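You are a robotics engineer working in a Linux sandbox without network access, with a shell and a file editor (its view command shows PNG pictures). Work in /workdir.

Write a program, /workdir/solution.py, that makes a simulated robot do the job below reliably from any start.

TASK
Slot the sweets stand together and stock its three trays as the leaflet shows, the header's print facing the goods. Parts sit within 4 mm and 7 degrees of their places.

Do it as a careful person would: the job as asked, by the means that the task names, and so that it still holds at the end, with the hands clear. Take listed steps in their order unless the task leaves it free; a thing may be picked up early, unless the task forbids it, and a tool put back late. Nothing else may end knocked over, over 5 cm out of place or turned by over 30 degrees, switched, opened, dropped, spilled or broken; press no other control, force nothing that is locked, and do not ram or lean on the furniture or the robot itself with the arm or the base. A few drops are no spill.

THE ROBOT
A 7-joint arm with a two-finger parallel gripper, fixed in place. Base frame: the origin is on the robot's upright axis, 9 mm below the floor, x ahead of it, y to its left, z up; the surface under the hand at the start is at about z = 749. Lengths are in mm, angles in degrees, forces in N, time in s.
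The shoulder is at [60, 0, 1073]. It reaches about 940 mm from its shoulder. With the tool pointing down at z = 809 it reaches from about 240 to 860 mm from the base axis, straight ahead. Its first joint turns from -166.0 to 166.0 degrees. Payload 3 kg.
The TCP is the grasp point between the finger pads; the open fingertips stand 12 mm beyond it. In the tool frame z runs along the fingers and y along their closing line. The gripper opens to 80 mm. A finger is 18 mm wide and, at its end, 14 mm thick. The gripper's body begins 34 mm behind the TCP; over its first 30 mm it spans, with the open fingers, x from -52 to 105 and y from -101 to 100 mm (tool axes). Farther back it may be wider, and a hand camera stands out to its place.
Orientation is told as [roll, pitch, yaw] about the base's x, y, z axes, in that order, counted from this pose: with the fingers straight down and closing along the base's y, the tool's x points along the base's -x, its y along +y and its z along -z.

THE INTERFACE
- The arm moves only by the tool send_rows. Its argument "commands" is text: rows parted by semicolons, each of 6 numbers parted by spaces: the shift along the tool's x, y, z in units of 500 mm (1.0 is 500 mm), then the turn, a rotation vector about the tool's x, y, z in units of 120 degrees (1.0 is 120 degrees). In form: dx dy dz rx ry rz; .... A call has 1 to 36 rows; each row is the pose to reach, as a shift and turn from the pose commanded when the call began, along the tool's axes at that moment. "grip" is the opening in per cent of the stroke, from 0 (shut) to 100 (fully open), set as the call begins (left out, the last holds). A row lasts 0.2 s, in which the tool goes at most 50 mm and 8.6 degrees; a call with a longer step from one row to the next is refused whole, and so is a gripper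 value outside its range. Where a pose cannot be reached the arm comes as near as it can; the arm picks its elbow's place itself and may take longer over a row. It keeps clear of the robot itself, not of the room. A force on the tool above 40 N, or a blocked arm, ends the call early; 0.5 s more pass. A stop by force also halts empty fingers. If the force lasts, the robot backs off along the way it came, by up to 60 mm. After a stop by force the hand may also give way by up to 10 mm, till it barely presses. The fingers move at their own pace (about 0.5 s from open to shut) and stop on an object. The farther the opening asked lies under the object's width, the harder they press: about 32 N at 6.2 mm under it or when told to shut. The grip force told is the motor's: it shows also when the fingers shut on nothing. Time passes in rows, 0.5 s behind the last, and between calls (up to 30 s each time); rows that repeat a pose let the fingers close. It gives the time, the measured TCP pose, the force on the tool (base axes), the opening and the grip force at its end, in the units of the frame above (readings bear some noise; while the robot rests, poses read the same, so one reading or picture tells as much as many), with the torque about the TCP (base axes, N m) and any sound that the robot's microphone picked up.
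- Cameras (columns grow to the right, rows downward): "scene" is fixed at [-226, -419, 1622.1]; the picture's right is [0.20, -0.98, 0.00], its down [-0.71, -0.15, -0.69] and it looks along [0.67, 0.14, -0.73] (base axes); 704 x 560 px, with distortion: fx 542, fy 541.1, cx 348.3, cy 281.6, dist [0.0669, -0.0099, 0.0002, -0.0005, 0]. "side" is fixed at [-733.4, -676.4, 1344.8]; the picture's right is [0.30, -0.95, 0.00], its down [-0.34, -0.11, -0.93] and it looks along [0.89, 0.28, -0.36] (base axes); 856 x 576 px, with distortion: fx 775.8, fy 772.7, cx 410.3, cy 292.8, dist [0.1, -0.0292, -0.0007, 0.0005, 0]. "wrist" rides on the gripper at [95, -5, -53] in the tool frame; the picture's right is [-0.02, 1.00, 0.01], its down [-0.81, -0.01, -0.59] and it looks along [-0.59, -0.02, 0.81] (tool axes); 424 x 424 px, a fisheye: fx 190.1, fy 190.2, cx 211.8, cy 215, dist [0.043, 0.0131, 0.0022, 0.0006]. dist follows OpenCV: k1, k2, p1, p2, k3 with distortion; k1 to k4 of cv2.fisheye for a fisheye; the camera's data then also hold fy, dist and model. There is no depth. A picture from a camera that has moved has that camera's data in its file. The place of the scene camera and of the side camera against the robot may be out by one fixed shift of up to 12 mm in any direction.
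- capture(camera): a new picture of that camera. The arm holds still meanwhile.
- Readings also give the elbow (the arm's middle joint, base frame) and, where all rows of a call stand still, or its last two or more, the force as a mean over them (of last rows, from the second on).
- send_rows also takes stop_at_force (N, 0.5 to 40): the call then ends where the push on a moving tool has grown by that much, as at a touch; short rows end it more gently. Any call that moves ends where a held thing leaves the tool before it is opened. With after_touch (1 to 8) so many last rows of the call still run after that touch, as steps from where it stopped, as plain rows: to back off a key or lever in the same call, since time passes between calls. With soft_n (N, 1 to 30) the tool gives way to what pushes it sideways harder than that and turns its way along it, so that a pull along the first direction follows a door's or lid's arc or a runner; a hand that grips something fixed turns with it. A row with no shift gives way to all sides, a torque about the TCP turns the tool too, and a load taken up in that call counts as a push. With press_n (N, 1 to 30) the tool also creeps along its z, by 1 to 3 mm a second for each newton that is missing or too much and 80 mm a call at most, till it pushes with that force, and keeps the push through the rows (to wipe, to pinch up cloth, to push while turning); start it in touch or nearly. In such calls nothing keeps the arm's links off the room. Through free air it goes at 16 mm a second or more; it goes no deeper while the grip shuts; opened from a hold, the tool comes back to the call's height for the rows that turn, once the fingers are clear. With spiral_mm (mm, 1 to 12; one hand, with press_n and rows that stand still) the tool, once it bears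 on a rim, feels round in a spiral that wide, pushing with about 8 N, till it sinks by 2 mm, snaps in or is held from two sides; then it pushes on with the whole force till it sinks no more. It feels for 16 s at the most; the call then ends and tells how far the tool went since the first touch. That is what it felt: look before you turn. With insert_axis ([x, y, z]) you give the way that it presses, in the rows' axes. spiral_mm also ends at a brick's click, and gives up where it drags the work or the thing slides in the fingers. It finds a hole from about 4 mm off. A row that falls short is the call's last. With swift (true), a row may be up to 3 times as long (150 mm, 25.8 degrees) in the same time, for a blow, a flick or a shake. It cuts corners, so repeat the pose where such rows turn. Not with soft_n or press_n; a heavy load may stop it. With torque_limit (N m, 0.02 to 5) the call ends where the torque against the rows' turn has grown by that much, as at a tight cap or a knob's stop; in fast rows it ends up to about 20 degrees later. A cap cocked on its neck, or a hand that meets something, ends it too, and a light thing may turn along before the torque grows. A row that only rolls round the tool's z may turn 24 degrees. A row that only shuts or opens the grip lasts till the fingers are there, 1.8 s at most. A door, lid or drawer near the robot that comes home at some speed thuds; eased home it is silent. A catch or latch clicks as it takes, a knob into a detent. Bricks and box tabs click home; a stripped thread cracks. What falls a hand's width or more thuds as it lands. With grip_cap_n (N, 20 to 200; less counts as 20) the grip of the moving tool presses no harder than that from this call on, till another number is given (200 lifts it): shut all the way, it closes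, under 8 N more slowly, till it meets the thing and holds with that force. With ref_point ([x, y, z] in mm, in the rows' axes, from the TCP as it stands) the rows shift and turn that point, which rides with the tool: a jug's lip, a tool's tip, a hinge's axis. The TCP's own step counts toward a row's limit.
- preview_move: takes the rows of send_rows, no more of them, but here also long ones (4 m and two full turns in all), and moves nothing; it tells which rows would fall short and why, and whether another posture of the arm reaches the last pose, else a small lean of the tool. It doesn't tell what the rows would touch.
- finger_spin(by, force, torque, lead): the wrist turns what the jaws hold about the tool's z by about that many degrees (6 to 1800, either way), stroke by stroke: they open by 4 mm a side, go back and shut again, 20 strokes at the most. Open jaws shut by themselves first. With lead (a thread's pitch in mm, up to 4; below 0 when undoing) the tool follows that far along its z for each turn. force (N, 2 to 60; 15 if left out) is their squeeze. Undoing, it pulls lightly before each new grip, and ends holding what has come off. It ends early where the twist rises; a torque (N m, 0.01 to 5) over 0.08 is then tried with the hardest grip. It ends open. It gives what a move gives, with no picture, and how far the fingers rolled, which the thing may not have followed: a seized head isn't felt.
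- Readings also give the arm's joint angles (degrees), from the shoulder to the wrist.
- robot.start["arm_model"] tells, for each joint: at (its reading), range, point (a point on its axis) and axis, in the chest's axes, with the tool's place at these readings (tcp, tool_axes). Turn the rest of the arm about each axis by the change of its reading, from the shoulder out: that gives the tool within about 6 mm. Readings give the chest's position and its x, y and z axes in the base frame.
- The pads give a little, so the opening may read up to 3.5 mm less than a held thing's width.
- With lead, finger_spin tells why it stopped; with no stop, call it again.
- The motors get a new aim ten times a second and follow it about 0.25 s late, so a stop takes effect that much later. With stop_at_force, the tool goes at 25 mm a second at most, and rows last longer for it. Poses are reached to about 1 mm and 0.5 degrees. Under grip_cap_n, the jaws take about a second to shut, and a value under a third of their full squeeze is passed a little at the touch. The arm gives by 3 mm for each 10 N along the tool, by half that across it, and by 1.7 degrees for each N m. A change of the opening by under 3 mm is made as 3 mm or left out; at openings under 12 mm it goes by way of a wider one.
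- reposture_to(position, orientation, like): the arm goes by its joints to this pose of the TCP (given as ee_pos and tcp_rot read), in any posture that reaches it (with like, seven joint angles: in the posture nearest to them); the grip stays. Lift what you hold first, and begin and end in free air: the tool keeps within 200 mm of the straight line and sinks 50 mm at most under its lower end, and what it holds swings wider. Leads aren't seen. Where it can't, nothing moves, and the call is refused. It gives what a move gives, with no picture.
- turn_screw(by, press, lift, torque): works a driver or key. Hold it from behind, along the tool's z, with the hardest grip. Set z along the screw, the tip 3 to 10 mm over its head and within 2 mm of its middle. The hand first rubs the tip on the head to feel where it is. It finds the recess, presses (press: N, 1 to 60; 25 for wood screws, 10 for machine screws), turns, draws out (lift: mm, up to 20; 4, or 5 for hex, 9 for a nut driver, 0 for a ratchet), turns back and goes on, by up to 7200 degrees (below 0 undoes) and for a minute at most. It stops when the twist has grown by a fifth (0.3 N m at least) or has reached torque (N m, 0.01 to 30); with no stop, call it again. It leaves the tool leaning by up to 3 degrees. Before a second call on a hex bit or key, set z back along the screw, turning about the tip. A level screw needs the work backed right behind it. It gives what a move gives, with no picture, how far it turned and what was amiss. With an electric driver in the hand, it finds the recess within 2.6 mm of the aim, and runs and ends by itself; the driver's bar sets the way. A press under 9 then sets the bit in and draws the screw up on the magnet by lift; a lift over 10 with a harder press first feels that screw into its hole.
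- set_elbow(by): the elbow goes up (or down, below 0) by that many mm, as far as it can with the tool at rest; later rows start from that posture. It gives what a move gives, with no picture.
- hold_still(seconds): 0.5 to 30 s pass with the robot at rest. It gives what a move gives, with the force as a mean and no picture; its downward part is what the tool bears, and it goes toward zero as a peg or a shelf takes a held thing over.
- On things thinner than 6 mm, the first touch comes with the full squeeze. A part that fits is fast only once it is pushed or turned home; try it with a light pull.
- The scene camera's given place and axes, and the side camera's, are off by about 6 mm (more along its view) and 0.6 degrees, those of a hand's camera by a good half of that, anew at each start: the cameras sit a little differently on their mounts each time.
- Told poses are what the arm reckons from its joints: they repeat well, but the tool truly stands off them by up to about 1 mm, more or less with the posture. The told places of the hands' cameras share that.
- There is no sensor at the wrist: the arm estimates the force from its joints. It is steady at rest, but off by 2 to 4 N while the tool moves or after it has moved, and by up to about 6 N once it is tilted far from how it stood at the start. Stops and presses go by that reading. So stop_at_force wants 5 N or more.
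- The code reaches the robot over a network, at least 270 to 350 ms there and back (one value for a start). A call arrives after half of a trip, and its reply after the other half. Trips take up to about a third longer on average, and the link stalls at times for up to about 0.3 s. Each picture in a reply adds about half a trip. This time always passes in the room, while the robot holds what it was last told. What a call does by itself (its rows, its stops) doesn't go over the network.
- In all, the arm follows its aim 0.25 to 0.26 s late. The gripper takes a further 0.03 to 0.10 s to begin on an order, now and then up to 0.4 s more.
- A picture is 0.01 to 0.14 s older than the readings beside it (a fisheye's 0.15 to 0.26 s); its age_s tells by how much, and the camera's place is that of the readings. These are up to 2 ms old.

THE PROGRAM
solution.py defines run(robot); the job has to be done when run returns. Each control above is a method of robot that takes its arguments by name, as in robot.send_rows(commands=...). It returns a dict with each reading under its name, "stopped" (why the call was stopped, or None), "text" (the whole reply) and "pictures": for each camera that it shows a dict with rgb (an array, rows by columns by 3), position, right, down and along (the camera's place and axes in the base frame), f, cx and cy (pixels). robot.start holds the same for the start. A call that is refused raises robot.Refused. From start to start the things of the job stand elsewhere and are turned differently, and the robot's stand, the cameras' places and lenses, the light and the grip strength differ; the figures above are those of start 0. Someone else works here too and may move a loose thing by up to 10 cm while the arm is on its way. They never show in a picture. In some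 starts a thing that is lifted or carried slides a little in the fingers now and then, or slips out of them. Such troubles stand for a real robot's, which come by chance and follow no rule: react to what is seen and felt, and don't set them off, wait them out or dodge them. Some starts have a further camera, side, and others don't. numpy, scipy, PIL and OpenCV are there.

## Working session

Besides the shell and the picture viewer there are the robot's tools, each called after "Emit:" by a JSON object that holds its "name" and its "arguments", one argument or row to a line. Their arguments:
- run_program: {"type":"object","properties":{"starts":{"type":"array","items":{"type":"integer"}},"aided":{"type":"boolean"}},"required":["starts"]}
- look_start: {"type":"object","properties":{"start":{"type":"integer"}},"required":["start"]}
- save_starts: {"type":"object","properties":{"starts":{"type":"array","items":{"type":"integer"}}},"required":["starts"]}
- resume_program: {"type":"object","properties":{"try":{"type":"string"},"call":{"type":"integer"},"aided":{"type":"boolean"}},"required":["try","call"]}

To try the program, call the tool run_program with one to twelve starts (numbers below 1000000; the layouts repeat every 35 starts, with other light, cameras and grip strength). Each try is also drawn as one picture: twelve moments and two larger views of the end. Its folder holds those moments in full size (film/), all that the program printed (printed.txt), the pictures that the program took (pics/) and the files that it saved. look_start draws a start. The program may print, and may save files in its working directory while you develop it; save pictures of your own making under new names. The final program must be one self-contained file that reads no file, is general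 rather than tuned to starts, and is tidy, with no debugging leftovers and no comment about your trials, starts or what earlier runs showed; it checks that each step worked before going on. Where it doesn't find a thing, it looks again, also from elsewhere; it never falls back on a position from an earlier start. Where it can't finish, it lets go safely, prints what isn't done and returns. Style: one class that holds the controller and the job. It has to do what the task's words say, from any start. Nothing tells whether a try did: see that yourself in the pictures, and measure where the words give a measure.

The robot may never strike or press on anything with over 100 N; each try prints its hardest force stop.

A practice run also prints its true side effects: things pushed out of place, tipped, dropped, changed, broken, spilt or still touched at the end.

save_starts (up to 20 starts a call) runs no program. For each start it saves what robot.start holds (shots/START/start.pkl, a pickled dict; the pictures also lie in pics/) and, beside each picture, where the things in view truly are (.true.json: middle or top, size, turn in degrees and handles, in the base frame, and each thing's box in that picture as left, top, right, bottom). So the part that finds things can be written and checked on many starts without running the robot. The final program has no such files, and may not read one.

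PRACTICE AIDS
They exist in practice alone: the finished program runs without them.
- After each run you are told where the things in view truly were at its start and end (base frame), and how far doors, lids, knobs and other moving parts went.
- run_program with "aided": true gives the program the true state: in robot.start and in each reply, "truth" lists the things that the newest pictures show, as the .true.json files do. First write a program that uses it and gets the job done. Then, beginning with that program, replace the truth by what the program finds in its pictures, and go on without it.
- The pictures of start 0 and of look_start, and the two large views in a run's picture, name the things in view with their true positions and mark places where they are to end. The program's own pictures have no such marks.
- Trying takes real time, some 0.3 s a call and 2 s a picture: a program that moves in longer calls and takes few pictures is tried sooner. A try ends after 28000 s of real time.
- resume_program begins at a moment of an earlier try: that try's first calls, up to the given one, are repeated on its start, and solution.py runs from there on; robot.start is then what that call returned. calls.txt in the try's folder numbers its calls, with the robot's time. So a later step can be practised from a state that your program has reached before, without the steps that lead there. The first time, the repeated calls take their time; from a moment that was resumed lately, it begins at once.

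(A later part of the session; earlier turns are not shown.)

```bash
cd /workdir; cat src/c_see.py src/d_move.py
```

```text
class Setback(Exception):
    """A step that did not work out."""


class SweetsStand:
    """The controller and the job."""

    def __init__(self, robot):
        self.robot = robot
        self.reading = robot.start
        self.tool = self.aim = told_pose(robot.start)
        self.mount = inv(self.tool) @ camera_pose(robot.start["pictures"]["wrist"])
        self.shoulder = np.add(robot.start["chest position"], robot.start["arm_model"]["point"][1])
        self.table = 742.0
        self.scale = 0.96
        self.mount_error = {name: np.eye(4) for name in robot.start["pictures"]}
        scene = robot.start["pictures"]["scene"]
        eye, along = np.array(scene["position"]), np.array(scene["along"])
        self.middle = eye + along * (self.table - eye[2]) / along[2]
        self.parts = []
        self.base = self.rack = self.leaflet = self.stock = self.area = None
        self.rack_drawn = False
        self.steps = []
        self.held = self.grip = None

    # ---------------------------------------------------------------------------------- seeing

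    def note_tool(self, pose):
        if self.held:
            self.held.pose = pose @ inv(self.tool) @ self.held.pose
        self.tool = pose

    def sized(self, pose):
        """The map from the drawing's sizes in a part's frame to the base frame."""
        return pose @ np.diag([self.scale] * 3 + [1])

    def offset(self, x=0.0, y=0.0, z=0.0):
        """A shift by lengths of the drawing."""
        return shift(*self.scale * np.array([x, y, z]))

    def look(self, camera="wrist"):
        """A new picture, with its camera's pose and the pixels that show the room."""
        lens = self.robot.capture(camera=camera)["pictures"][camera]
        rgb = np.asarray(lens["rgb"], np.float32)
        told = camera_pose(lens)
        if camera == "wrist":
            self.note_tool(told @ inv(self.mount))
        rows, columns = np.indices(rgb.shape[:2])
        ring = np.hypot(columns - lens["cx"], rows - lens["cy"]).astype(int)
        light = np.bincount(ring.ravel(), rgb.mean(2).ravel()) / np.bincount(ring.ravel()).clip(1)
        clear = np.pad((ring < np.flatnonzero(light > 15).max() - 4)[3:-3, 3:-3], 3)
        return Record(camera=camera, lens=lens, told=told, rgb=cv2.GaussianBlur(rgb, (0, 0), 0.6),
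                      clear=clear.astype(np.uint8), tool=self.tool, opening=self.reading["width"])

    def eye(self, view):
        return view.told @ self.mount_error[view.camera]

    def pixels(self, view, points):
        return project(view.lens, carried(inv(self.eye(view)), points))

    def in_sight(self, view, points, parts):
        """Which of the points the picture shows, past the hand and the given parts."""
        eye = self.eye(view)[:3, 3]
        pixels = self.pixels(view, points).round().astype(int)
        columns, rows = pixels.clip(0, np.array(view.clear.shape[::-1]) - 1).T
        seen = view.clear[rows, columns] > 0
        bodies = [(view.tool, hand_boxes(view.opening)[:10] + [[-2], [2]])]
        for pose, boxes in bodies + [(self.sized(part.pose), part.shape.boxes) for part in parts]:
            back = inv(pose)
            local, origin = carried(back, points[seen]), carried(back, eye)
            hidden = blocked([(boxes[:, 0].min(0), boxes[:, 1].max(0))], local, origin)
            hidden[hidden] = blocked(boxes, local[hidden], origin)
            seen[seen] = ~hidden
        return seen

    def edges(self, view, part, others):
        """The points on a part's edges that a picture shows, and the edges' directions."""
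        points, ways, size = part.shape.points, part.shape.ways, part.shape.size
        pose = self.sized(part.pose)
        if part.shape.round:
            eye = carried(inv(pose), self.eye(view)[:3, 3])
            spread = np.degrees(np.arccos(min(1, size[0] / 2 / norm(eye[:2]))))
            line = np.linspace([size[0] / 2, 0, 2], [size[0] / 2, 0, size[2] - 2], 36)
            sides = [carried(turn(Z * (heading(eye) + a)), line) for a in (spread, -spread)]
            points, ways = np.vstack([points] + sides), np.vstack([ways, np.tile(Z, (72, 1))])
        points = carried(pose, points)
        seen = self.in_sight(view, points, others)
        return points[seen], ways[seen] @ part.pose[:3, :3].T

    def match(self, view, points, ways, reach):
        """For points on edges: how far off the picture's nearest edge is, in pixels, how much
        that counts, and how the pixel moves across the edge when the point moves."""
        pixels = self.pixels(view, points)
        slopes = np.stack([self.pixels(view, points + 0.01 * e) - pixels for e in np.eye(3)], -1) * 100
        along = np.einsum("nij,nj->ni", slopes, ways)
        length = norm(along, axis=1) + 1e-9
        along /= length[:, None]
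        across = along[:, ::-1] * [1, -1]
        steps = np.arange(-reach - 1, reach + 1.1, 0.5)
        line = pixels[:, None] + steps[:, None] * across[:, None]
        profile = sum(sample(view.rgb, line + k * along[:, None], cv2.INTER_CUBIC) for k in (-1, 0, 1)) / 3
        contrast = norm(profile[:, 2:] - profile[:, :-2], axis=2)
        contrast *= np.sqrt(100 / (profile.mean((1, 2)) + 15))[:, None]
        before, at, after, steps = contrast[:, :-2], contrast[:, 1:-1], contrast[:, 2:], steps[2:-2]
        merit = (at >= before) * (at > after) * np.sqrt((at - 2).clip(0)) * np.exp(-(steps / reach) ** 2)
        best = np.arange(len(points)), merit.argmax(1)
        before, at, after = before[best], at[best], after[best]
        miss = steps[best[1]] + (0.25 * (after - before) / (2 * at - before - after).clip(1e-6)).clip(-1, 1)
        share = length.clip(0, 1)
        a, b = cKDTree(pixels).query_pairs(3, output_type="ndarray").T
        gap = abs(((pixels[a] - pixels[b]) * across[a]).sum(1))
        crowded = (gap > 0.4) & (gap < 2.5)
        share[np.r_[a[crowded], b[crowded]]] *= 0.15
        return Record(miss=miss, share=share, sure=((at - 3) / 5).clip(0, 1) * (merit[best] > 0),
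                      slope=np.einsum("ni,nij->nj", across, slopes))

    def fit(self, groups, views, spread, reaches=(8, 5, 3, 2, 2), pivot=None, rig=(0,) * 8):
        """Moves each rigid group of parts till its edges lie on those of the pictures.

        spread tells how far a group may be off along and about the axes of the pivot, which is its
        first part unless given. rig tells the same of the camera's mount, then of the kit's size
        and of the table's height. Gives for each group the share of its edges that was found."""
        moved = [part for group in groups for part in group]
        scene = moved + [part for part in self.parts if part not in moved]
        spreads = np.r_[rig, np.tile(spread, len(groups))]
        gone = np.zeros(len(spreads))
        for reach in reaches:
            pivots = [group[0].pose if pivot is None else pivot for group in groups]
            rows, matches, owners = [], [], []
            for view, (number, group) in itertools.product(views, enumerate(groups)):
                points, ways = map(np.vstack, zip(*[self.edges(view, p, scene) for p in group]))
                if len(points) < 6:
                    continue
                found = self.match(view, points, ways, reach)
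                row = np.zeros((len(points), len(spreads)))
                for first, sign, frame in ((0, -1, self.eye(view)), (8 + 6 * number, 1, pivots[number])):
                    lever = np.radians(np.cross(points - frame[:3, 3], found.slope))
                    row[:, first:first + 6] = sign * np.hstack([found.slope @ frame[:3, :3], lever @ frame[:3, :3]])
                row[:, 6] = (found.slope * (points - pivots[number][:3, 3])).sum(1)
                row[:, 7] = found.slope[:, 2]
                rows.append(row * spreads)
                matches.append([found.miss, found.share, found.sure])
                owners.append(np.full(len(points), number))
            if not rows:
                return np.zeros(len(groups))
            rows, (miss, share, sure) = np.vstack(rows), np.hstack(matches)
            left = miss
            for width in (0.6, 0.4, 0.25, 0.2):
                weighted = rows.T * share * sure / (1 + (left / (width * reach)) ** 2)
                step = np.linalg.solve(weighted @ rows + np.eye(len(gone)), weighted @ miss - gone)
                left = miss - rows @ step
            gone += step
            step *= spreads
            self.mount_error[views[0].camera] = self.mount_error[views[0].camera] @ motion(step[:6])
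            self.scale *= 1 + step[6]
            self.table += step[7]
            for group, frame, six in zip(groups, pivots, step[8:].reshape(-1, 6)):
                change = shift(z=step[7]) @ frame @ motion(six) @ inv(frame)
                for part in group:
                    part.pose = change @ shift(*step[6] * (part.pose - frame)[:3, 3]) @ part.pose
        owners = np.concatenate(owners)
        hits = np.bincount(owners, share * sure * (abs(left) < 1), len(groups))
        return hits / (np.bincount(owners, share, len(groups)) + 3)

    def plan_view(self, views, grid, height):
        """The pictures laid on a level plane: their tints, their weights and the edges' directions."""
        points = grid + Z * (self.table + height * self.scale)
        coarse = points[::3, ::3]
        tints, weights, edges = [], [], 0
        for view in views:
            rgb = sample(view.rgb, self.pixels(view, points))
            seen = self.in_sight(view, coarse.reshape(-1, 3), []).reshape(coarse.shape[:2])
            rays = self.eye(view)[:3, 3] - coarse
            weight = cv2.erode(seen.astype(np.uint8), None) * (
                view.lens["f"] ** 2 * rays[..., 2] / norm(rays, axis=2) ** 3).clip(0, 1) ** 1.5
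            weight = cv2.resize(weight.astype(np.float32), rgb.shape[1::-1])
            slope = cv2.Sobel(rgb, -1, 1, 0) + 1j * cv2.Sobel(rgb, -1, 0, 1)
            edges = edges + weight * (slope ** 2).sum(2) / ((abs(slope) ** 2).sum(2) + 35 * (rgb.mean(2) + 15))
            tints.append(tint(rgb))
            weights.append(weight)
        total = sum(weights) + 1e-4
        return Record(tints=np.array(tints), weights=np.array(weights) / total, edges=edges / total)

    def search(self, views, centre, radius, wanted, cell=3.0, count=4):
        """The likeliest poses on the table for each wanted thing, the best first, with a score.

        A wanted thing has edge points with their directions, level patches of known colour and the
        headings to be tried."""
        line = np.arange(-radius, radius, cell)
        grid = np.stack(np.meshgrid(centre[0] + line, centre[1] + line, [0]), -1)[:, :, 0]
        plans = {}

        def plan(height):
            if height not in plans:
                plans[height] = self.plan_view(views, grid, height)
            return plans[height]

        def gather(image, points, weights, yaw):
            cells = carried(turn(Z * yaw), points)[:, :2] * self.scale / cell
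            half = int(abs(cells).max()) + 2
            kernel = np.zeros((2 * half + 1,) * 2, np.float32)
            for corner in itertools.product((0, 1), repeat=2):
                near = np.floor(cells).astype(int) + corner
                np.add.at(kernel, tuple(near.T[::-1] + half), weights * (1 - abs(cells - near)).prod(1))
            return cv2.filter2D(image, -1, kernel, borderType=cv2.BORDER_CONSTANT)

        results = []
        for thing in wanted:
            heights = thing.points[:, 2].round()
            alike = [(plan(h).weights * likeness(plan(h).tints, colour)).sum(0)
                     for points, colour in thing.patches for h in [points[0, 2].round()]]
            best, best_yaw = np.zeros((2,) + grid.shape[:2], np.float32)
            for yaw in thing.yaws:
                ways = ((thing.ways @ [1, 1j, 0]) * np.exp(1j * np.radians(yaw + 90))) ** 2 / len(heights)
                score = sum(gather(half(plan(h).edges).astype(np.float32), thing.points[heights == h],
                                   half(ways[heights == h]), yaw)
                            for h in np.unique(heights) for half in (np.real, np.imag))
                for image, (points, _) in zip(alike, thing.patches):
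                    score *= gather(image, points, 1 / len(points), yaw)
                best_yaw[score > best] = yaw
                best = np.maximum(best, score)
            found = []
            for _ in range(count):
                row, column = np.unravel_index(best.argmax(), best.shape)
                pose = shift(*grid[row, column] + Z * self.table) @ turn(Z * best_yaw[row, column])
                found.append((float(best[row, column]), pose))
                cv2.circle(best, (int(column), int(row)), int(22 / cell), 0, -1)
            results.append(found)
        return results

    @staticmethod
    def outline(model, colour):
        """What to search for to find a thing by its top."""
        level = (model.points[:, 2] > model.size[2] - 0.1) & (abs(model.ways[:, 2]) < 0.1)
        step = 180 if model.round else np.clip(600 / model.size[:2].max(), 2.5, 12)
        return Record(points=model.points[level], ways=model.ways[level],
                      patches=[(top_face(model), colour)], yaws=np.arange(0, 180, step))

    # ---------------------------------------------------------------------------------- moving

    def stance(self, pose):
        """A tool pose as the arm sees it: radius, bearing, height, two leans and the twist."""
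        way = pose[:3, 3] - self.shoulder
        local = turn(-heading(way) * Z) @ pose @ FINGERS_DOWN
        lean = tilt(local[:3, 2])
        twist = wrapped(heading((turn(-lean) @ local)[:3, 0]) - MID_TWIST) + MID_TWIST
        return np.array([norm(way[:2]), heading(way), way[2], lean[0], lean[1], twist])

    def posed(self, stance):
        radius, bearing, height, sideways, inward, twist = stance
        return (shift(*self.shoulder) @ turn(bearing * Z) @ shift(radius, 0, height)
                @ turn([sideways, inward, 0]) @ turn(twist * Z) @ FINGERS_DOWN)

    def arm(self, pose):
        """Where the top of the hand, the wrist and the elbow are at a tool pose."""
        top = carried(pose, -HAND_LENGTH * Z)
        across = np.cross(pose[:3, 2], np.cross(pose[:3, 2], top - self.shoulder))
        wrist = top + WRIST_OFFSET * across / norm(across)
        way = wrist - self.shoulder
        span = norm(way)
        bend = np.arccos(np.clip((UPPER_ARM ** 2 + span ** 2 - FOREARM ** 2) / (2 * UPPER_ARM * span), -1, 1))
        up = Z - way * way[2] / span ** 2
        return top, wrist, self.shoulder + UPPER_ARM * (np.cos(bend) * way / span + np.sin(bend) * up / norm(up))

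    def strain(self, pose):
        """A cost that grows as a tool pose nears the arm's limits, and is endless beyond them."""
        _, wrist, elbow = self.arm(pose)
        _, bearing, _, sideways, inward, twist = self.stance(pose)
        span = norm(wrist - self.shoulder)
        ahead, _, up = carried(turn(-bearing * Z), wrist - elbow)
        bend = np.degrees(np.arctan2(ahead, -up)) - FOREARM_KINK + inward
        swing = np.degrees(np.arctan2(abs(sideways), max(abs(bend), 12)))
        slack = min(SPAN[1] - span, span - SPAN[0], bend - LEAST_BEND - 0.6 * abs(sideways),
                    TWIST - swing - abs(twist - MID_TWIST))
        return 25 / (slack + 5) + swing / 15 + abs(twist) / 200 if slack > 0 else np.inf

    def within_reach(self, stance):
        """The stance, moved in or out as far as it takes for the arm to span it."""
        stance = np.array(stance, float)
        for _ in range(3):
            span = norm(self.arm(self.posed(stance))[1] - self.shoulder)
            stance[0] += np.clip(span, *SPAN) - span
        return stance

    def relief(self, margin, without=None, floor=0):
        """A map of how high things stand over the table, each of them widened by a margin."""
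        columns = []
        for part in self.parts:
            if part is not without:
                corners = carried(self.sized(part.pose), box_corners(part.shape.boxes))
                columns += [corners.reshape(-1, 3)] if part.shape.round else list(corners)
        heights = np.zeros((2 * ROOM, 2 * ROOM), np.float32)
        for corners in sorted(columns, key=lambda corners: corners[:, 2].max()):
            outline = cv2.convexHull(((corners[:, :2] + ROOM) * 16).astype(np.int32))
            height = corners[:, 2].max() - self.table
            cv2.fillConvexPoly(heights, outline, height, shift=4)
            cv2.polylines(heights, [outline], True, height, 2 * margin - 1, shift=4)
        return Record(heights=heights, margin=margin, floor=floor)

    def overlap(self, relief, points):
        """How far the points have to rise to be clear of everything by the map's margin."""
        columns, rows = (points[:, :2] + ROOM + 0.5).astype(int).clip(0, 2 * ROOM - 1).T
        return (relief.heights[rows, columns].clip(relief.floor) - points[:, 2]).max() + self.table + relief.margin

    def bulk(self, pose, opening):
        """Points on the hand and the forearm at a tool pose."""
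        top, wrist, elbow = self.arm(pose)
        links = np.vstack([top, np.linspace(wrist, elbow, 9)[:4]])
        return np.vstack([carried(pose, hand_skin(round(opening))), (links[:, None] + LINK).reshape(-1, 3)])

    def send(self, poses, **options):
        """Takes the tool through the poses. Tells whether it got to the end.

        Rows count from the commanded pose, which is not told: aim keeps track of it and is drawn a
        little toward each reading."""
        for first in range(0, len(poses), 20):
            some = poses[first:first + 20]
            rows = [amount(inv(self.aim) @ pose) / ROW_UNITS for pose in some]
            self.reading = self.robot.send_rows(
                commands="; ".join(" ".join(f"{v:.6f}" for v in row) for row in rows), **options)
            self.note_tool(told_pose(self.reading))
            if self.reading["stopped"] or "out of reach" in self.reading["text"]:
                self.aim = self.tool
                return False
            self.aim = some[-1] @ motion(0.15 * amount(inv(some[-1]) @ self.tool))
        return True

    def slide(self, *goals, step=20, **options):
        """Takes the tool to the goals in straight lines."""
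        poses = [self.aim]
        for goal in goals:
            start = poses[-1]
            way = amount(inv(start) @ goal)
            count = int(max(norm(way[:3]) / step, norm(way[3:]) / min(step, 7.5))) + 1
            poses += [start @ motion(way * (k + 1) / count) for k in range(count)]
        return self.send(poses[1:] + poses[-1:], **options)

    def set_fingers(self, opening, **options):
        self.send([self.aim] * 5, grip=min(100.0, 100 * opening / STROKE), **options)

    def route(self, goal):
        """Poses to a goal over everything in the way, straight up and down at the ends. Goods may
        have been moved, so the route is above their height everywhere."""
        relief = self.relief(TRAVEL_MARGIN, self.held, GOODS_HEIGHT)
        load = np.zeros((0, 3))
        if self.held:
            load = carried(inv(self.tool) @ self.sized(self.held.pose), skin(self.held.shape.boxes, 8))
        start, end = self.stance(self.aim), self.stance(goal)
        way = end - start
        length = norm([way[0], np.radians(way[1]) * max(start[0], end[0]), way[2]])
        path = np.linspace(start, end, int(max(length / 30, (abs(way[1] + way[5]) + norm(way[3:5])) / 6)) + 2)
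        for stance in path:
            for _ in range(2):
                stance[:] = self.within_reach(stance)
                pose = self.posed(stance)
                points = np.vstack([self.bulk(pose, self.reading["width"]), carried(pose, load)])
                stance[2] += max(0, self.overlap(relief, points))
        path[:, 2] = arch(path[:, 2])
        rise, fall = [np.linspace(low, [*low[:2], high[2], *low[3:]], int(abs(high[2] - low[2]) / 40) + 2)
                      for low, high in ((start, path[0]), (end, path[-1]))]
        return [self.posed(self.within_reach(stance)) for stance in [*rise[1:-1], *path, *fall[-2:0:-1]]] + [goal]

    def travel(self, goal):
        for _ in range(3):
            if self.slide(*self.route(goal), step=45):
                return
            if self.reading["stopped"]:
                break
            self.unwind()
        raise Setback("the arm did not get where it should")

    def rest_pose(self):
        return self.posed([500, self.stance(self.aim)[1], self.table + 480 - self.shoulder[2], 0, 0, 0])

    def unwind(self):
        """Gives the arm its plain posture back, high above the table."""
        stance = self.stance(self.aim)
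        self.slide(*self.route(self.posed([500, stance[1], self.table + 480 - self.shoulder[2], 0, 0, stance[5] / 2])))
        if self.tool[2, 3] < self.table + 400:
            raise Setback("the arm is stuck")
        pose = self.rest_pose()
        self.reading = self.robot.reposture_to(position=pose[:3, 3].tolist(), orientation=[0, 0, stance[1]],
                                               like=[stance[1], 0, 0, 105, 0, 75, 0])
        self.note_tool(told_pose(self.reading))
        self.aim = self.tool

    def vantage(self, target, distance, twist=0.0, sideways=0.0, inward=0.0):
        """A free tool pose from which the hand's camera looks at a point."""
        pose = self.posed([0, heading(target - self.shoulder), 0, sideways, inward, twist])
        pose = shift(*target - carried(pose, CAMERA + distance * SIGHT)) @ pose
        relief = self.relief(2 * TRAVEL_MARGIN, self.held, GOODS_HEIGHT)
        for _ in range(2):
            pose = self.posed(self.within_reach(self.stance(pose)))
            pose = shift(z=max(0, self.overlap(relief, self.bulk(pose, STROKE)))) @ pose
        return pose

    def look_from(self, pose):
        self.travel(pose)
        return self.look()
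```

```bash
cd /workdir; cat src/e_find.py
```

```text
    # --------------------------------------------------------------------------------- finding

    def sweep(self, radius=500, twist=0):
        """Pictures of the whole table, which lies round the middle of the scene camera's view."""
        bearing = heading(self.middle - self.shoulder)
        side = 1 if self.stance(self.tool)[1] < bearing else -1
        height = self.table + 370 - self.shoulder[2]
        return [self.look_from(self.posed([radius, bearing + side * aside, height, 0, 0, twist]))
                for aside in (-55, -33, -11, 11, 33, 55)]

    def survey(self):
        """Finds every thing of the job, with more pictures from elsewhere for those that are missed."""
        self.set_fingers(STROKE)
        views = self.sweep()
        sweeps = [(620, 60), (420, -60)]
        for what, find in [("base", self.find_base), ("leaflet", self.find_leaflet),
                           ("base's front", self.measure_base), ("rack", self.find_rack),
                           ("trays and goods", self.find_loose), ("order of the goods", self.read_leaflet)]:
            while not find(views):
                if not sweeps:
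                    raise Setback(f"cannot make out the {what}")
                views += self.sweep(*sweeps.pop(0))
        self.area = Delaunay([part.pose[:2, 3] for part in self.parts])

    def find_base(self, views):
        found, = self.search(views, self.middle, 480, [self.outline(BASE, COLOURS["base"])], cell=6)
        self.base = new_part("base", found[0][1])
        return self.fit([[self.base]], views, (20, 20, 0, 0, 0, 5), WIDE, rig=RIG)[0] > 0.5

    def find_leaflet(self, views):
        foot = np.linspace(-Y, Y, 200) * SHEET_WIDTH / 2
        ends = np.vstack([patch(10, side * (SHEET_WIDTH / 2 + 25), 12, 14, 0) for side in (1, -1)])
        wanted = Record(points=foot, ways=np.tile(Y, (200, 1)), yaws=np.arange(0, 360, 2.5), patches=[
            (patch(10, 0, 12, SHEET_WIDTH - 30, 0), COLOURS["paper"]),
            (patch(-14, 0, 12, SHEET_WIDTH, 0), COLOURS["table"]), (ends, COLOURS["table"])])
        scale = self.scale
        for _, pose in self.search(views, self.base.pose[:3, 3], 850, [wanted], cell=5, count=6)[0]:
            self.leaflet = new_part("leaflet", pose @ turn(-SHEET_SLOPE * Y))
            quality, = self.fit([[self.leaflet]], views, (15, 15, 15, 2, 4, 2), WIDE, rig=(0,) * 6 + (0.04, 0))
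            self.leaflet.pose[:3, :3] *= self.scale / scale
            self.scale = scale
            if quality > 0.6:
                self.parts.append(self.leaflet)
                return True
        return False

    def measure_base(self, views):
        """Looks at the base from all sides, which calibrates the camera and shows the front's red strip."""
        views += [self.look_from(self.vantage(self.base.pose[:3, 3], *how)) for how in [
            (300, 180), (300, 90), (340, 0, 25), (340, 0, 0, -25), (340, 0, -25), (300, -90)]]
        quality, = self.fit([[self.base]], views, (20, 20, 0, 0, 0, 5), WIDE, rig=RIG)
        strip = np.linspace([-100.5, -100, 9], [-100.5, 100, 9], 20)
        front, back = [self.shows(views, self.base, carried(turn(a * Z), strip), "print") for a in (0, 180)]
        if back > front:
            self.base.pose = self.base.pose @ turn(180 * Z)
        if quality > 0.6:
            self.parts.append(self.base)
        return quality > 0.6

    def colours(self, views, part, points):
        """The tints of those points of a part that the pictures show."""
        points = carried(self.sized(part.pose), points)
        return np.vstack([tint(sample(view.rgb, self.pixels(view, points[None]))[0])[
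            self.in_sight(view, points, [part] + self.parts)] for view in views])

    def shows(self, views, part, points, colour):
        """How much the points of a part look like a colour, from 0 to 1."""
        alike = likeness(self.colours(views, part, points), COLOURS[colour])
        return alike.sum() / (len(alike) + 1)

    def nearest(self, views, pose, count=6):
        """The pictures that show a place best."""
        place = pose[None, :3, 3]
        return sorted(views, key=lambda view: (not self.in_sight(view, place, [])[0],
                                               norm(self.eye(view)[:3, 3] - place)))[:count]

    def find_rack(self, views):
        """Finds the header by its top edge and tries the ways in which the boards can stand beside it."""
        wanted = self.outline(HEADER, COLOURS["wood"])
        wanted.points = wanted.points + RACK_FLOOR * Z
        wanted.patches = [(patch(0, 0, 2, 260, 85), COLOURS["wood"])]
        tries = []
        for _, pose in self.search(views, self.base.pose[:3, 3], 650, [wanted], count=6)[0]:
            near = self.nearest(views, pose)
            for side, way in itertools.product((0, 180), repeat=2):
                rack = pose @ turn(side * Z) @ self.offset(-RACK_PITCH)
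                slots = [rack @ self.offset(x * RACK_PITCH, 0, RACK_FLOOR) for x in (1, 0, -1)]
                group = [new_part("rack", rack), new_part("header", slots[0])]
                group += [new_part("side board", slot @ turn((90 + way) * Z)) for slot in slots[1:]]
                tries.append((self.fit([group], near, (10, 15, 0, 0, 0, 3), (8, 5, 3, 2))[0], group, near))
        _, group, near = max(tries, key=lambda one: one[0])
        qualities = self.fit([[part] for part in group], near, (3, 3, 0, 0, 0, 0.5), (4, 3, 2, 2))
        if qualities.min() < 0.3:
            return False
        self.parts += group
        self.rack, header = group[:2]
        if not self.print_in_front(views, header):
            header.pose = header.pose @ turn(180 * Z)
        return True

    def print_in_front(self, views, header):
        face = carried(shift(-2.3, 0, 60) @ turn(90 * Y), patch(0, 0, 50, 220, 0))
        front, back = [self.shows(views, header, points, "print") - self.shows(views, header, points, "wood")
                       for points in (face, face * [-1, 1, 1])]
        print("   print", front, back)
        return front > back

    def find_loose(self, views, centre=None, radius=700):
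        """Finds the trays and goods that are not known. Tells whether all are known now."""
        missing = Counter(LOOSE) - Counter(part.name for part in self.parts)
        wanted = [self.outline(SHAPES[name], COLOURS[name]) for name in missing]
        tries = []
        for name, found in zip(missing, self.search(views, self.middle if centre is None else centre, radius, wanted)):
            for score, pose in found:
                part = new_part(name, pose)
                quality, = self.fit([[part]], self.nearest(views, pose), (8, 8, 0, 0, 0, 8), (3, 2, 2))
                if quality > 0.6:
                    tries.append((score * quality ** 2, part))
        for _, part in sorted(tries, key=lambda one: -one[0]):
            if missing[part.name] and not any(self.clash(part, other) for other in self.parts):
                missing[part.name] -= 1
                self.parts.append(part)
        return not +missing

    def clash(self, part, other, depth=2):
        """Whether two parts would be in the same place."""
        points = carried(inv(self.sized(other.pose)) @ self.sized(part.pose),
                         np.vstack([skin(part.shape.boxes, 12), part.shape.boxes.mean(1)]))
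        return depth_in(other.shape.boxes, points).max() > depth

    def read_leaflet(self, views):
        """Reads off the leaflet's view from above which goods go into which pocket."""
        panel = carried(self.sized(self.leaflet.pose), PANEL)
        view = self.look_from(self.vantage(panel, 230, inward=-15))
        self.fit([[self.leaflet]], [view], (6, 6, 6, 1, 2, 1), WIDE)

        def printed(points):
            return sample(view.rgb, self.pixels(view, carried(self.sized(self.leaflet.pose), points)))

        paper = np.median(printed(PANEL + patch(0, 65, 60, 6, 0)[None])[0], axis=0)
        spot = patch(0, 0, 4, 8, 0)
        readings = []
        for slip in itertools.product(range(-9, 10), range(-9, 10), [0]):
            stock, worst = [], 0
            for tier in TIERS:
                spots = PANEL + slip + PANEL_SCALE * np.array([[[tier.x, y, 0]] for y in tier.pockets]) + spot
                seen = tint(printed(spots) * 255 / paper)
                unlike = norm(seen[:, None] - tint([[COLOURS[name]] for name in tier.stock]), axis=3).mean(2)
                pockets, goods = linear_sum_assignment(unlike)
                stock.append([tier.stock[k] for k in goods])
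                worst += unlike[pockets, goods].mean() / len(TIERS)
            readings.append((worst, stock))
        worst, self.stock = min(readings)
        return worst < 0.3

    def stand(self):
        return [self.base] + [part for part in self.parts if part.seat is not None]

    def group_of(self, part):
        """The part with all that moves with it; what stands on the table comes first."""
        racked = [self.rack] + [p for p in self.parts if p.shape in (BOARD, HEADER) and p.seat is None
                                and norm((p.pose - self.rack.pose)[:3, 3]) < 45]
        return next((group for group in (self.stand(), racked) if part in group), [part])

    def strays(self, views, place, radius):
        """Fits the things round a place anew, and gives the groups that the pictures show to have gone."""
        gone = []
        for part in self.parts:
            group = self.group_of(part)
            if part is self.leaflet or part is not group[0] or norm(part.pose[:2, 3] - place[:2]) > radius:
                continue
            shown = max(sum(len(self.edges(view, p, self.parts)[0]) for p in group) for view in views)
            if shown > 0.25 * sum(len(p.shape.points) for p in group):
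                poses = [p.pose for p in group]
                if self.fit([group], self.nearest(views, part.pose), ON_TABLE, (5, 3, 2, 2))[0] < 0.5:
                    gone.append(group)
                    for p, pose in zip(group, poses):
                        p.pose = pose
        return gone

    def follow(self, group, views):
        """Finds the stand or the rack again after it has been moved."""
        back = inv(self.sized(group[0].pose))
        points = np.vstack([carried(back @ self.sized(p.pose), p.shape.points) for p in group])
        ways = np.vstack([p.shape.ways @ (inv(group[0].pose) @ p.pose)[:3, :3].T for p in group])
        level = (abs(ways[:, 2]) < 0.1) & (points[:, 2] > 10)
        points[:, 2] = (points[:, 2] / 3).round() * 3
        wanted = Record(points=points[level], ways=ways[level], patches=[],
                        yaws=heading(group[0].pose[:3, 0]) + np.arange(-60, 61, 2.5))
        seats = [inv(group[0].pose) @ part.pose for part in group]
        tries = []
        for _, pose in self.search(views, group[0].pose[:3, 3], 300, [wanted], count=6)[0]:
            copy = [new_part(part.name, pose @ seat) for part, seat in zip(group, seats)]
            known, self.parts = self.parts, [part for part in self.parts if part not in group]
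            tries.append((self.fit([copy], views, ON_TABLE)[0], copy))
            self.parts = known
        quality, copy = max(tries, key=lambda one: one[0])
        if quality > 0.5:
            for part, found in zip(group, copy):
                part.pose = found.pose
        return quality > 0.5

    def take_stock(self, place):
        """Looks round a place, then farther afield, till every thing is known again."""
        place = np.array([*place[:2], self.table])
        views = [self.look_from(self.vantage(place, 320, twist)) for twist in (90, 0, -70)]
        for sweep in [None, (500, 0), (620, 60)]:
            views += self.sweep(*sweep) if sweep else []
            gone = self.strays(views, place, np.inf if sweep else 250)
            self.parts = [part for part in self.parts if [part] not in gone or part in (self.base, self.rack)]
            followed = [self.follow(group, self.nearest(views, group[0].pose))
                        for group in gone if group[0] in self.parts]
            if self.find_loose(views, *(self.middle, 700) if sweep else (place, 300)) and all(followed):
                return
```

```bash
cd /workdir; cat src/f_handle.py; cat off.py t4.py common.py
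```

```text
    # -------------------------------------------------------------------------------- planning

    def access(self, reliefs, pose, width, plays, drop=0.0):
        """The cheapest way to have the hand round a part at a tool pose: its cost, the fingers'
        opening and how far above the pose the hand has to stay."""
        strain = max(self.strain(pose), self.strain(shift(z=HOVER + 20) @ pose))
        ways = [(np.inf, 0, 0)]
        for play in plays if strain < np.inf else ():
            opening = np.clip(width + play, 12.5, STROKE)
            points = self.bulk(pose, opening)
            rise = max(0, self.overlap(reliefs[0], points))
            if rise <= drop:
                tight = sum(3 * (self.overlap(relief, points) - relief.margin > rise) for relief in reliefs[1:])
                ways.append((strain + tight + rise / 2 + 16 / play, opening, rise))
        return min(ways)

    def plan(self, part, goal, start=None):
        """The best way to hold a part both where it is and at a goal, or None."""
        how = HANDLING[part.shape]
        start = part.pose if start is None else start
        reliefs = [self.relief(margin, part) for margin in (1, 3, 7)]
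        best = None
        for way in sorted(how.holds, key=lambda way: way.cost):
            bound = (best.cost if best else np.inf) - way.cost
            pose, width = self.offset(*way.place) @ way.pose, way.width * self.scale
            if bound < 3:
                break
            (taking, opening, _), first = min(
                (self.access(reliefs, start @ turn(a * Z) @ pose, width, (18, 12, 6)), a) for a in how.twins)
            if taking >= bound:
                continue
            (putting, release, rise), last = min(
                (self.access(reliefs, goal @ turn(a * Z) @ pose, width, (10, 5), how.drop), a) for a in how.twins)
            if taking + putting < bound:
                best = Record(part=part, cost=way.cost + taking + putting, hold=turn(first * Z) @ pose, width=width,
                              twin=turn((last - first) * Z), opening=opening, release=release, rise=rise)
        return best

    # -------------------------------------------------------------------------------- handling

    def feel(self, goal):
        """Goes slowly to a pose unless the tool touches something; one stop alone may be noise."""
        return self.slide(goal, step=5, stop_at_force=9) or self.slide(goal, step=5, stop_at_force=9)

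    def pick(self, plan):
        part = plan.part
        self.set_fingers(plan.opening)
        grasp = part.pose @ plan.hold
        high = self.overlap(self.relief(TRAVEL_MARGIN, floor=GOODS_HEIGHT), self.bulk(grasp, plan.opening))
        for height in (high, HOVER) if high > HOVER + 25 else (max(high, HOVER),):
            above = self.posed(self.within_reach(self.stance(shift(z=height) @ part.pose @ plan.hold)))
            if height < high:
                self.slide(above)
            else:
                self.travel(above)
            view = self.look()
            if (self.strays([view], part.pose[:3, 3], 160)
                    or self.fit([[part]], [view], (1, 1, 0, 0, 0, 1), (4, 3, 2))[0] < 0.5
                    or norm((part.pose @ plan.hold - grasp)[:3, 3]) > 6):
                raise Setback(f"things have moved round the {part.name}")
        if not self.feel(part.pose @ plan.hold):
            raise Setback(f"something is in the way of the {part.name}")
        self.set_fingers(0, grip_cap_n=HANDLING[part.shape].squeeze)
        print("   width", self.reading["width"], round(plan.width, 1), self.reading["finger_force"])
        if abs(self.reading["width"] - plan.width) > min(4, plan.width / 2):
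            self.set_fingers(plan.opening)
            raise Setback(f"the fingers missed the {part.name}")
        slip = amount(inv(self.tool) @ part.pose @ plan.hold) * [1, 0, 1, 0, 1, 0]
        self.held, self.grip = part, motion(slip) @ inv(plan.hold)
        part.pose, part.seat = self.tool @ self.grip, None

    def sight_held(self, view):
        """Fits the held part: close to how it was gripped, unless it has plainly slid since."""
        part = self.held
        if self.reading["width"] < 1.5:
            raise Setback(f"the {part.name} slipped out")
        frame = shift(*self.tool[:3, 3]) @ turn((heading(self.tool[:3, 1]) - 90) * Z)
        fits = []
        for spread, reaches in [((0.3, 0.25, 0.05, 0.1, 0.2, 0.1), (3, 2, 2)), ((4, 0.25, 4, 0.1, 4, 0.1), WIDE)]:
            part.pose = self.tool @ self.grip
            fits.append((self.fit([[part]], [view], spread, reaches, frame)[0], part.pose))
        (firm, part.pose), (loose, slid) = fits
        if loose > firm + 0.12:
            print("   SLID")
            part.pose, self.grip = slid, inv(self.tool) @ slid

    def sight(self, support):
        """Sees in one picture where the held part is and where it is to go."""
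        view = self.look()
        self.sight_held(view)
        if support:
            if self.fit([self.group_of(support)], [view], (3, 3, 0.3, 0.1, 0.1, 1), (5, 3, 2, 2))[0] < 0.5:
                raise Setback("the stand has moved")
            if support is not self.base:
                self.fit([[support]], [view], (0.5, 0.5, 0.05, 0, 0, 0.2), (3, 2, 2))

    def release(self, opening):
        self.held = None
        self.set_fingers(opening)
        self.slide(shift(z=HOVER) @ self.aim, step=8)

    def insert(self, plan, seat):
        """Lowers the held part into its seat. Where it meets the rim, it is lifted and aimed anew."""
        part = plan.part
        entry = HANDLING[part.shape].entry * self.scale
        support = next((p for p in self.parts for tier in TIERS
                        if p.shape is tier.shape and part.shape is tier.goods), self.base)
        place = (seat if support is self.base else inv(support.seat) @ seat) @ plan.twin

        def over(height, nudge=(0, 0)):
            return shift(*nudge, height) @ support.pose @ place @ inv(part.pose) @ self.tool

        def height():
            print("   off", amount(inv(support.pose @ place @ inv(plan.twin)) @ part.pose @ inv(plan.twin)).round(1).tolist())
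            return (part.pose - support.pose @ place)[2, 3]

        points = carried(self.sized(self.base.pose @ seat), skin(part.shape.boxes, 4))
        high = max(entry + 8, self.overlap(self.relief(8, part), points)) + 12
        self.travel(over(high))
        self.sight(support)
        self.slide(over(high))
        if not self.feel(over(entry + 4)):
            raise Setback(f"something is in the place of the {part.name}")
        bottom = plan.rise - 1.5
        for nudge in NUDGES:
            self.sight(support)
            self.slide(over(entry + 2.5, nudge), over(bottom, nudge), step=2, stop_at_force=10)
            if height() < entry - 2.2:
                break
            self.slide(shift(z=4) @ self.aim)
        else:
            raise Setback(f"the {part.name} does not go in")
        if self.reading["stopped"] and height() > bottom + 3:
            self.slide(shift(z=bottom - height()) @ self.aim, step=2, stop_at_force=20)
        self.release(plan.release)
        part.pose = support.pose @ place
        part.seat = seat
        if not self.sits(part, [self.look()]):
            raise Setback(f"the {part.name} does not sit right")

    def sits(self, part, views):
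        """Whether the pictures show a part of the stand all the way down in its seat."""
        self.fit([[p for p in self.stand() if p is not part]], views, (3, 3, 0.3, 0.1, 0.1, 1), (5, 3, 2, 2))
        seated, fits = part.pose, []
        for share, spread in [(0, (0.5, 0.5, 0.05, 0.2, 0.2, 0.3)), (0.5, (2,) * 6), (1, (2,) * 6)]:
            part.pose = shift(z=share * HANDLING[part.shape].entry) @ seated
            quality, = self.fit([[part]], views, spread, (5, 3, 2, 2))
            fits.append((quality + 0.15 * (share == 0), part.pose))
        quality, part.pose = max(fits, key=lambda one: one[0])
        error = amount(inv(seated) @ part.pose)
        if quality < 0.6 or norm(error[:3]) > 3 or norm(error[3:]) > 5:
            part.seat = None
        return part.seat is not None

    def set_down(self, plan, spot):
        """Stands the held part on the table."""
        def over(height):
            return shift(z=height) @ spot @ plan.twin @ inv(self.held.pose) @ self.tool

        self.travel(over(20))
        self.sight(None)
        self.slide(over(15), over(-3), step=2, stop_at_force=8)
        self.release(plan.release)
        plan.part.pose = spot @ plan.twin

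    def free_spots(self, part):
        """Upright poses on the table that are within easy reach, those with most room first."""
        others = np.vstack([carried(self.sized(p.pose), skin(p.shape.boxes, 15))[:, :2]
                            for p in self.parts if p is not part])
        grid = self.shoulder[:2] + [radius * turn(bearing * Z)[:2, 0]
                                    for radius in range(440, 720, 25) for bearing in range(-120, 120, 3)]
        grid = grid[self.area.find_simplex(grid) >= 0]
        room = cKDTree(others).query(grid)[0].clip(0, part.shape.size[1] / 2 + 100)
        order = np.argsort(norm(grid - part.pose[:2, 3], axis=1) / 20 - room)
        return [shift(*grid[k], self.table) @ turn(yaw * Z) for k in order[:12:4] for yaw in range(0, 180, 30)]

    def move_aside(self, part, goal=None):
        """Takes a part to a free spot, and to one from which it can be taken to its goal, if given."""
        for spot in self.free_spots(part):
            plan = self.plan(part, spot)
            if plan and (goal is None or self.plan(part, goal, spot)):
                self.pick(plan)
                self.set_down(plan, spot)
                return True
        return False

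    def draw_rack(self):
        """Draws the rack a little nearer by one of its boards, if a part in it is hard to reach."""
        group = self.group_of(self.rack)
        centre = shift(*self.rack.pose[:3, 3])
        inward = (self.shoulder - centre[:3, 3]) * [1, 1, 0]

        def effort(change):
            return sum(min(way.cost + max(self.strain(shift(z=z) @ change @ part.pose @ self.offset(*way.place) @ way.pose)
                                          for z in (0, HOVER + 40))
                           for way in HANDLING[part.shape].holds) for part in group[1:])

        bound = effort(np.eye(4)) - 8
        moves = []
        for pull, angle in itertools.product((0, 14, 28, 40), (0, -8, 8, -16, 16, -22, 22)):
            change = shift(*pull * inward / norm(inward)) @ centre @ turn(angle * Z) @ inv(centre)
            cost = pull / 8 + abs(angle) / 4
            if cost + 8 < bound:
                moves.append((cost + effort(change), change))
        for cost, change in sorted(moves, key=lambda move: move[0]):
            if cost >= bound:
                return
            if any(self.clash(new_part(part.name, change @ part.pose), other, -8)
                   for part in group for other in self.parts if other not in group):
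                continue
            plans = [plan for part in group[1:] if (plan := self.plan(part, part.pose))]
            if plans:
                plan = min(plans, key=lambda plan: plan.cost)
                print("   draw", amount(inv(centre) @ change @ centre).round(), cost, bound)
                self.pick(plan)
                start = self.tool
                self.feel(shift(z=2) @ change @ self.aim)
                self.release(plan.opening)
                for part in group:
                    part.pose = change @ (part.pose if part is not plan.part else start @ self.grip)
                return

    # --------------------------------------------------------------------------------- the job

    def list_steps(self):
        """The leaflet's steps; each has the names and seats of the parts that it adds."""
        self.steps = [[("side board", self.offset(0, y, SLOT_FLOOR)) for y in SIDES[::-1]]]
        self.steps += [[(tier.tray, self.offset(tier.x, 0, SLOT_FLOOR + tier.z))] for tier in TIERS]
        self.steps += [[("header", self.offset(POST, 0, SLOT_FLOOR + 130))]]
        self.steps += [[(name, self.offset(tier.x, y, SLOT_FLOOR + tier.z + POCKET_FLOOR))
                        for name, y in zip(stock, tier.pockets)] for tier, stock in zip(TIERS, self.stock)]

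    def open_steps(self):
        steps = [[(name, seat) for name, seat in step if not any(part.seat is seat for part in self.parts)]
                 for step in self.steps]
        return [step for step in steps if step]

    def spare(self, name):
        return [part for part in self.parts if part.name == name and part.seat is None]

    def add_part(self, step):
        """Puts in one of the parts of a step, or makes it possible to."""
        for name, seat in step:
            plans = [plan for part in self.spare(name) if (plan := self.plan(part, self.base.pose @ seat))]
            if plans:
                plan = min(plans, key=lambda plan: plan.cost)
                self.pick(plan)
                self.slide(shift(z=25) @ self.aim, step=6)
                self.insert(plan, seat)
                return
        for name, seat in step:
            if any(self.move_aside(part, self.base.pose @ seat) for part in self.spare(name) if name in LOOSE):
                return
        raise Setback(f"cannot get hold of the {step[0][0]}")

    def build(self):
        setbacks = 0
        while self.open_steps():
            try:
                if max(abs(self.reading["joint angles"][k]) for k in (2, 4)) > 80:
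                    self.unwind()
                if len(self.group_of(self.rack)) == 4 and not self.rack_drawn:
                    self.draw_rack()
                    self.rack_drawn = True
                self.add_part(self.open_steps()[0])
            except Setback as setback:
                print("SETBACK", setback)
                setbacks += 1
                if setbacks > 3 or (self.held and self.reading["width"] > 1.5):
                    raise
                if self.held:
                    self.parts.remove(self.held)
                    self.held = None
                self.take_stock(self.tool[:3, 3])
from devrun import *
from common import tile,truth
def overlay(S,view,parts=None,f=2,crop=None,gain=1):
    im=cv2.resize(np.asarray(view.lens['rgb'])[...,::-1],None,fx=f,fy=f,interpolation=cv2.INTER_CUBIC)
    im=np.clip(im*float(gain),0,255).astype(np.uint8)
    for p in (S.parts if parts is None else parts):
        P,_=S.edges(view,p,S.parts)
        for x,y in np.round((S.pixels(view,P)+.5)*f-.5).astype(int): im[y,x]=(0,255,0) if p is not S.held else (255,255,0)
    if crop: im=im[crop[1]*f:crop[3]*f,crop[0]*f:crop[2]*f].copy()
    cv2.putText(im,str(view.n),(0,15),0,.6,(0,255,255),2)
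    return im
def save(ims,n): cv2.imwrite('/workdir/v/a.png',tile(ims,n))
def looks(d):
    at(d,0);return [x[1] for x in CACHE[glob.glob('/workdir/runs/'+d+'*')[0]][0] if x[0]=='look']
def peaks(S,v,part,a,b,w,th=6):
    """edge positions along a line a..b in the part's frame, averaged over +-w"""
    a,b=np.array(a,float),np.array(b,float);n=int(norm(b-a)*20);L=np.linspace(a,b,n);P=L[None]+np.linspace(-1,1,9)[:,None,None]*np.array(w)
    p=sample(v.rgb,S.pixels(v,carried(S.sized(part.pose),P)),cv2.INTER_CUBIC).mean(0)
    from scipy.ndimage import gaussian_filter1d as G;from scipy.signal import find_peaks
    g=norm(G(p,3,axis=0,order=1),axis=1)*20;k=find_peaks(g,height=th*3,distance=14)[0];ax=abs(b-a).argmax()
    return L[k,ax].round(2).tolist()
def zoom(d,n,f=5,w=55):
    S,v=at(d,n);c=S.pixels(v,S.held.pose[None,:3,3])[0].astype(int).clip(w,424-w)
    return overlay(S,v,f=f,crop=(c[0]-w,c[1]-w,c[0]+w,c[1]+w),gain=1.2)
def why(S,p,pose,sel=lambda w:True,play=6):
    R=S.relief(1,p);how=HANDLING[p.shape]
    for w in how.holds:
        for a in list(how.twins)[:2]:
            if not sel(w): continue
            T=pose@turn(a*Z)@S.offset(*w.place)@w.pose;P=S.bulk(T,max(12.5,w.width*S.scale+play))
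            c,r=(P[:,:2]+ROOM+.5).astype(int).T;o=R.heights[r,c]-P[:,2]+S.table+1;k=o.argmax()
            print('     ',a,show(w.pose@FINGERS_DOWN)[2:],'strain %.1f'%S.strain(T),S.stance(T).round()[[0,3,4,5]],'lift %.1f'%o[k],carried(inv(T),P[k]).round())
from off import *
for d in ['006_start2','006_start0']:
    S,v=at(d,looks(d)[12]);S.look_from=lambda p:v;S.read_leaflet([])
    S.parts=[new_part(p.name,p.pose) for p in S.parts];S.leaflet,S.base,S.rack=S.parts[:3];S.list_steps();print(d)
    def pick(p): S.tool=S.aim=p.part.pose@p.hold;S.grip=inv(p.hold)
    S.pick=pick;S.feel=S.release=lambda *a:0
    t=time.time();S.draw_rack();print(round(time.time()-t,1))
    for name,seat in sum(S.steps,[]):
        t=time.time()
        plans=[(S.plan(p,S.base.pose@seat),p) for p in S.spare(name)]
        ok=[p for p in plans if p[0]]
        pl,p=min(ok,key=lambda p:p[0].cost) if ok else plans[0]
        if not pl or pl.cost>27: print('  ',name,pl and '%s %.1f %d %d %.1f'%(show(pl.hold@FINGERS_DOWN),pl.cost,pl.opening-pl.width,pl.release-pl.width,pl.rise),round(time.time()-t,1))
        if not pl: why(S,p,S.base.pose@seat if "pist" in name else p.pose,lambda w:name=="side board" or (8<w.cost<10.5 and w.pose[2,3]>2 and (w.width>50 or name[0]=="c" and w.pose[0,2]>=0 and w.pose[1,2]>=0)))
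        p.seat=seat;p.pose=S.base.pose@seat
import pickle,json,glob,numpy as np,cv2
def truth(i):
    seen={}
    for f in glob.glob(f'/workdir/shots/{i}/pics/*.true.json'):
        for t in json.load(open(f))['things']:
            seen[(t['name'],str(t.get('centre',t.get('top'))))]=t
    return list(seen.values())
def start(i): return pickle.load(open(f'/workdir/shots/{i}/start.pkl','rb'))
def project(c,P):
    P=np.asarray(P,float); d=P-np.asarray(c['position']); x=d@np.asarray(c['right']); y=d@np.asarray(c['down']); z=d@np.asarray(c['along'])
    k=c['dist']
    if c['model']=='fisheye':
        r=np.hypot(x,y)+1e-12; th=np.arctan2(r,z); t2=th*th
        s=th*(1+t2*(k[0]+t2*(k[1]+t2*(k[2]+t2*k[3]))))/r; u,v=x*s,y*s
    else:
        a,b=x/z,y/z; r2=a*a+b*b; g=1+r2*(k[0]+r2*(k[1]+r2*k[4]))
        u=a*g+2*k[2]*a*b+k[3]*(r2+2*a*a); v=b*g+k[2]*(r2+2*b*b)+2*k[3]*a*b
    return np.stack([c['f']*u+c['cx'],c['fy']*v+c['cy']],-1)
def tile(ims,n):
    ims=list(ims)
    while len(ims)%n: ims.append(np.zeros_like(ims[0]))
    return np.vstack([np.hstack(ims[i:i+n]) for i in range(0,len(ims),n)])
def rz(a):
    a=np.radians(a);c,s=np.cos(a),np.sin(a);return np.array([[c,-s,0],[s,c,0],[0,0,1]])
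def rect(c,o,u,v,ur,vr,res=4,grid=10,gain=1):
    us=np.arange(ur[0],ur[1],1/res);vs=np.arange(vr[1],vr[0],-1/res)
    P=np.array(o)+us[None,:,None]*np.array(u)+vs[:,None,None]*np.array(v)
    m=project(c,P).astype(np.float32)
    im=cv2.remap(c['rgb'],m[...,0],m[...,1],cv2.INTER_CUBIC)[...,::-1]
    im=np.clip(im*float(gain),0,255).astype(np.uint8).copy()
    if grid:
        for a in range(int(np.ceil(ur[0]/grid))*grid,int(ur[1]),grid):
            x=int((a-ur[0])*res); 
            if a%(2*grid)==0: cv2.putText(im,str(a),(x-10,12),0,.4,(255,255,255),1)
            for b in range(int(np.ceil(vr[0]/grid))*grid,int(vr[1]),grid):
                y=int((vr[1]-b)*res); cv2.circle(im,(x,y),1,(0,0,255),-1)
        for b in range(int(np.ceil(vr[0]/grid))*grid,int(vr[1]),grid):
            if b%(2*grid)==0: cv2.putText(im,str(b),(0,int((vr[1]-b)*res)+4),0,.4,(255,255,255),1)
    return im
```

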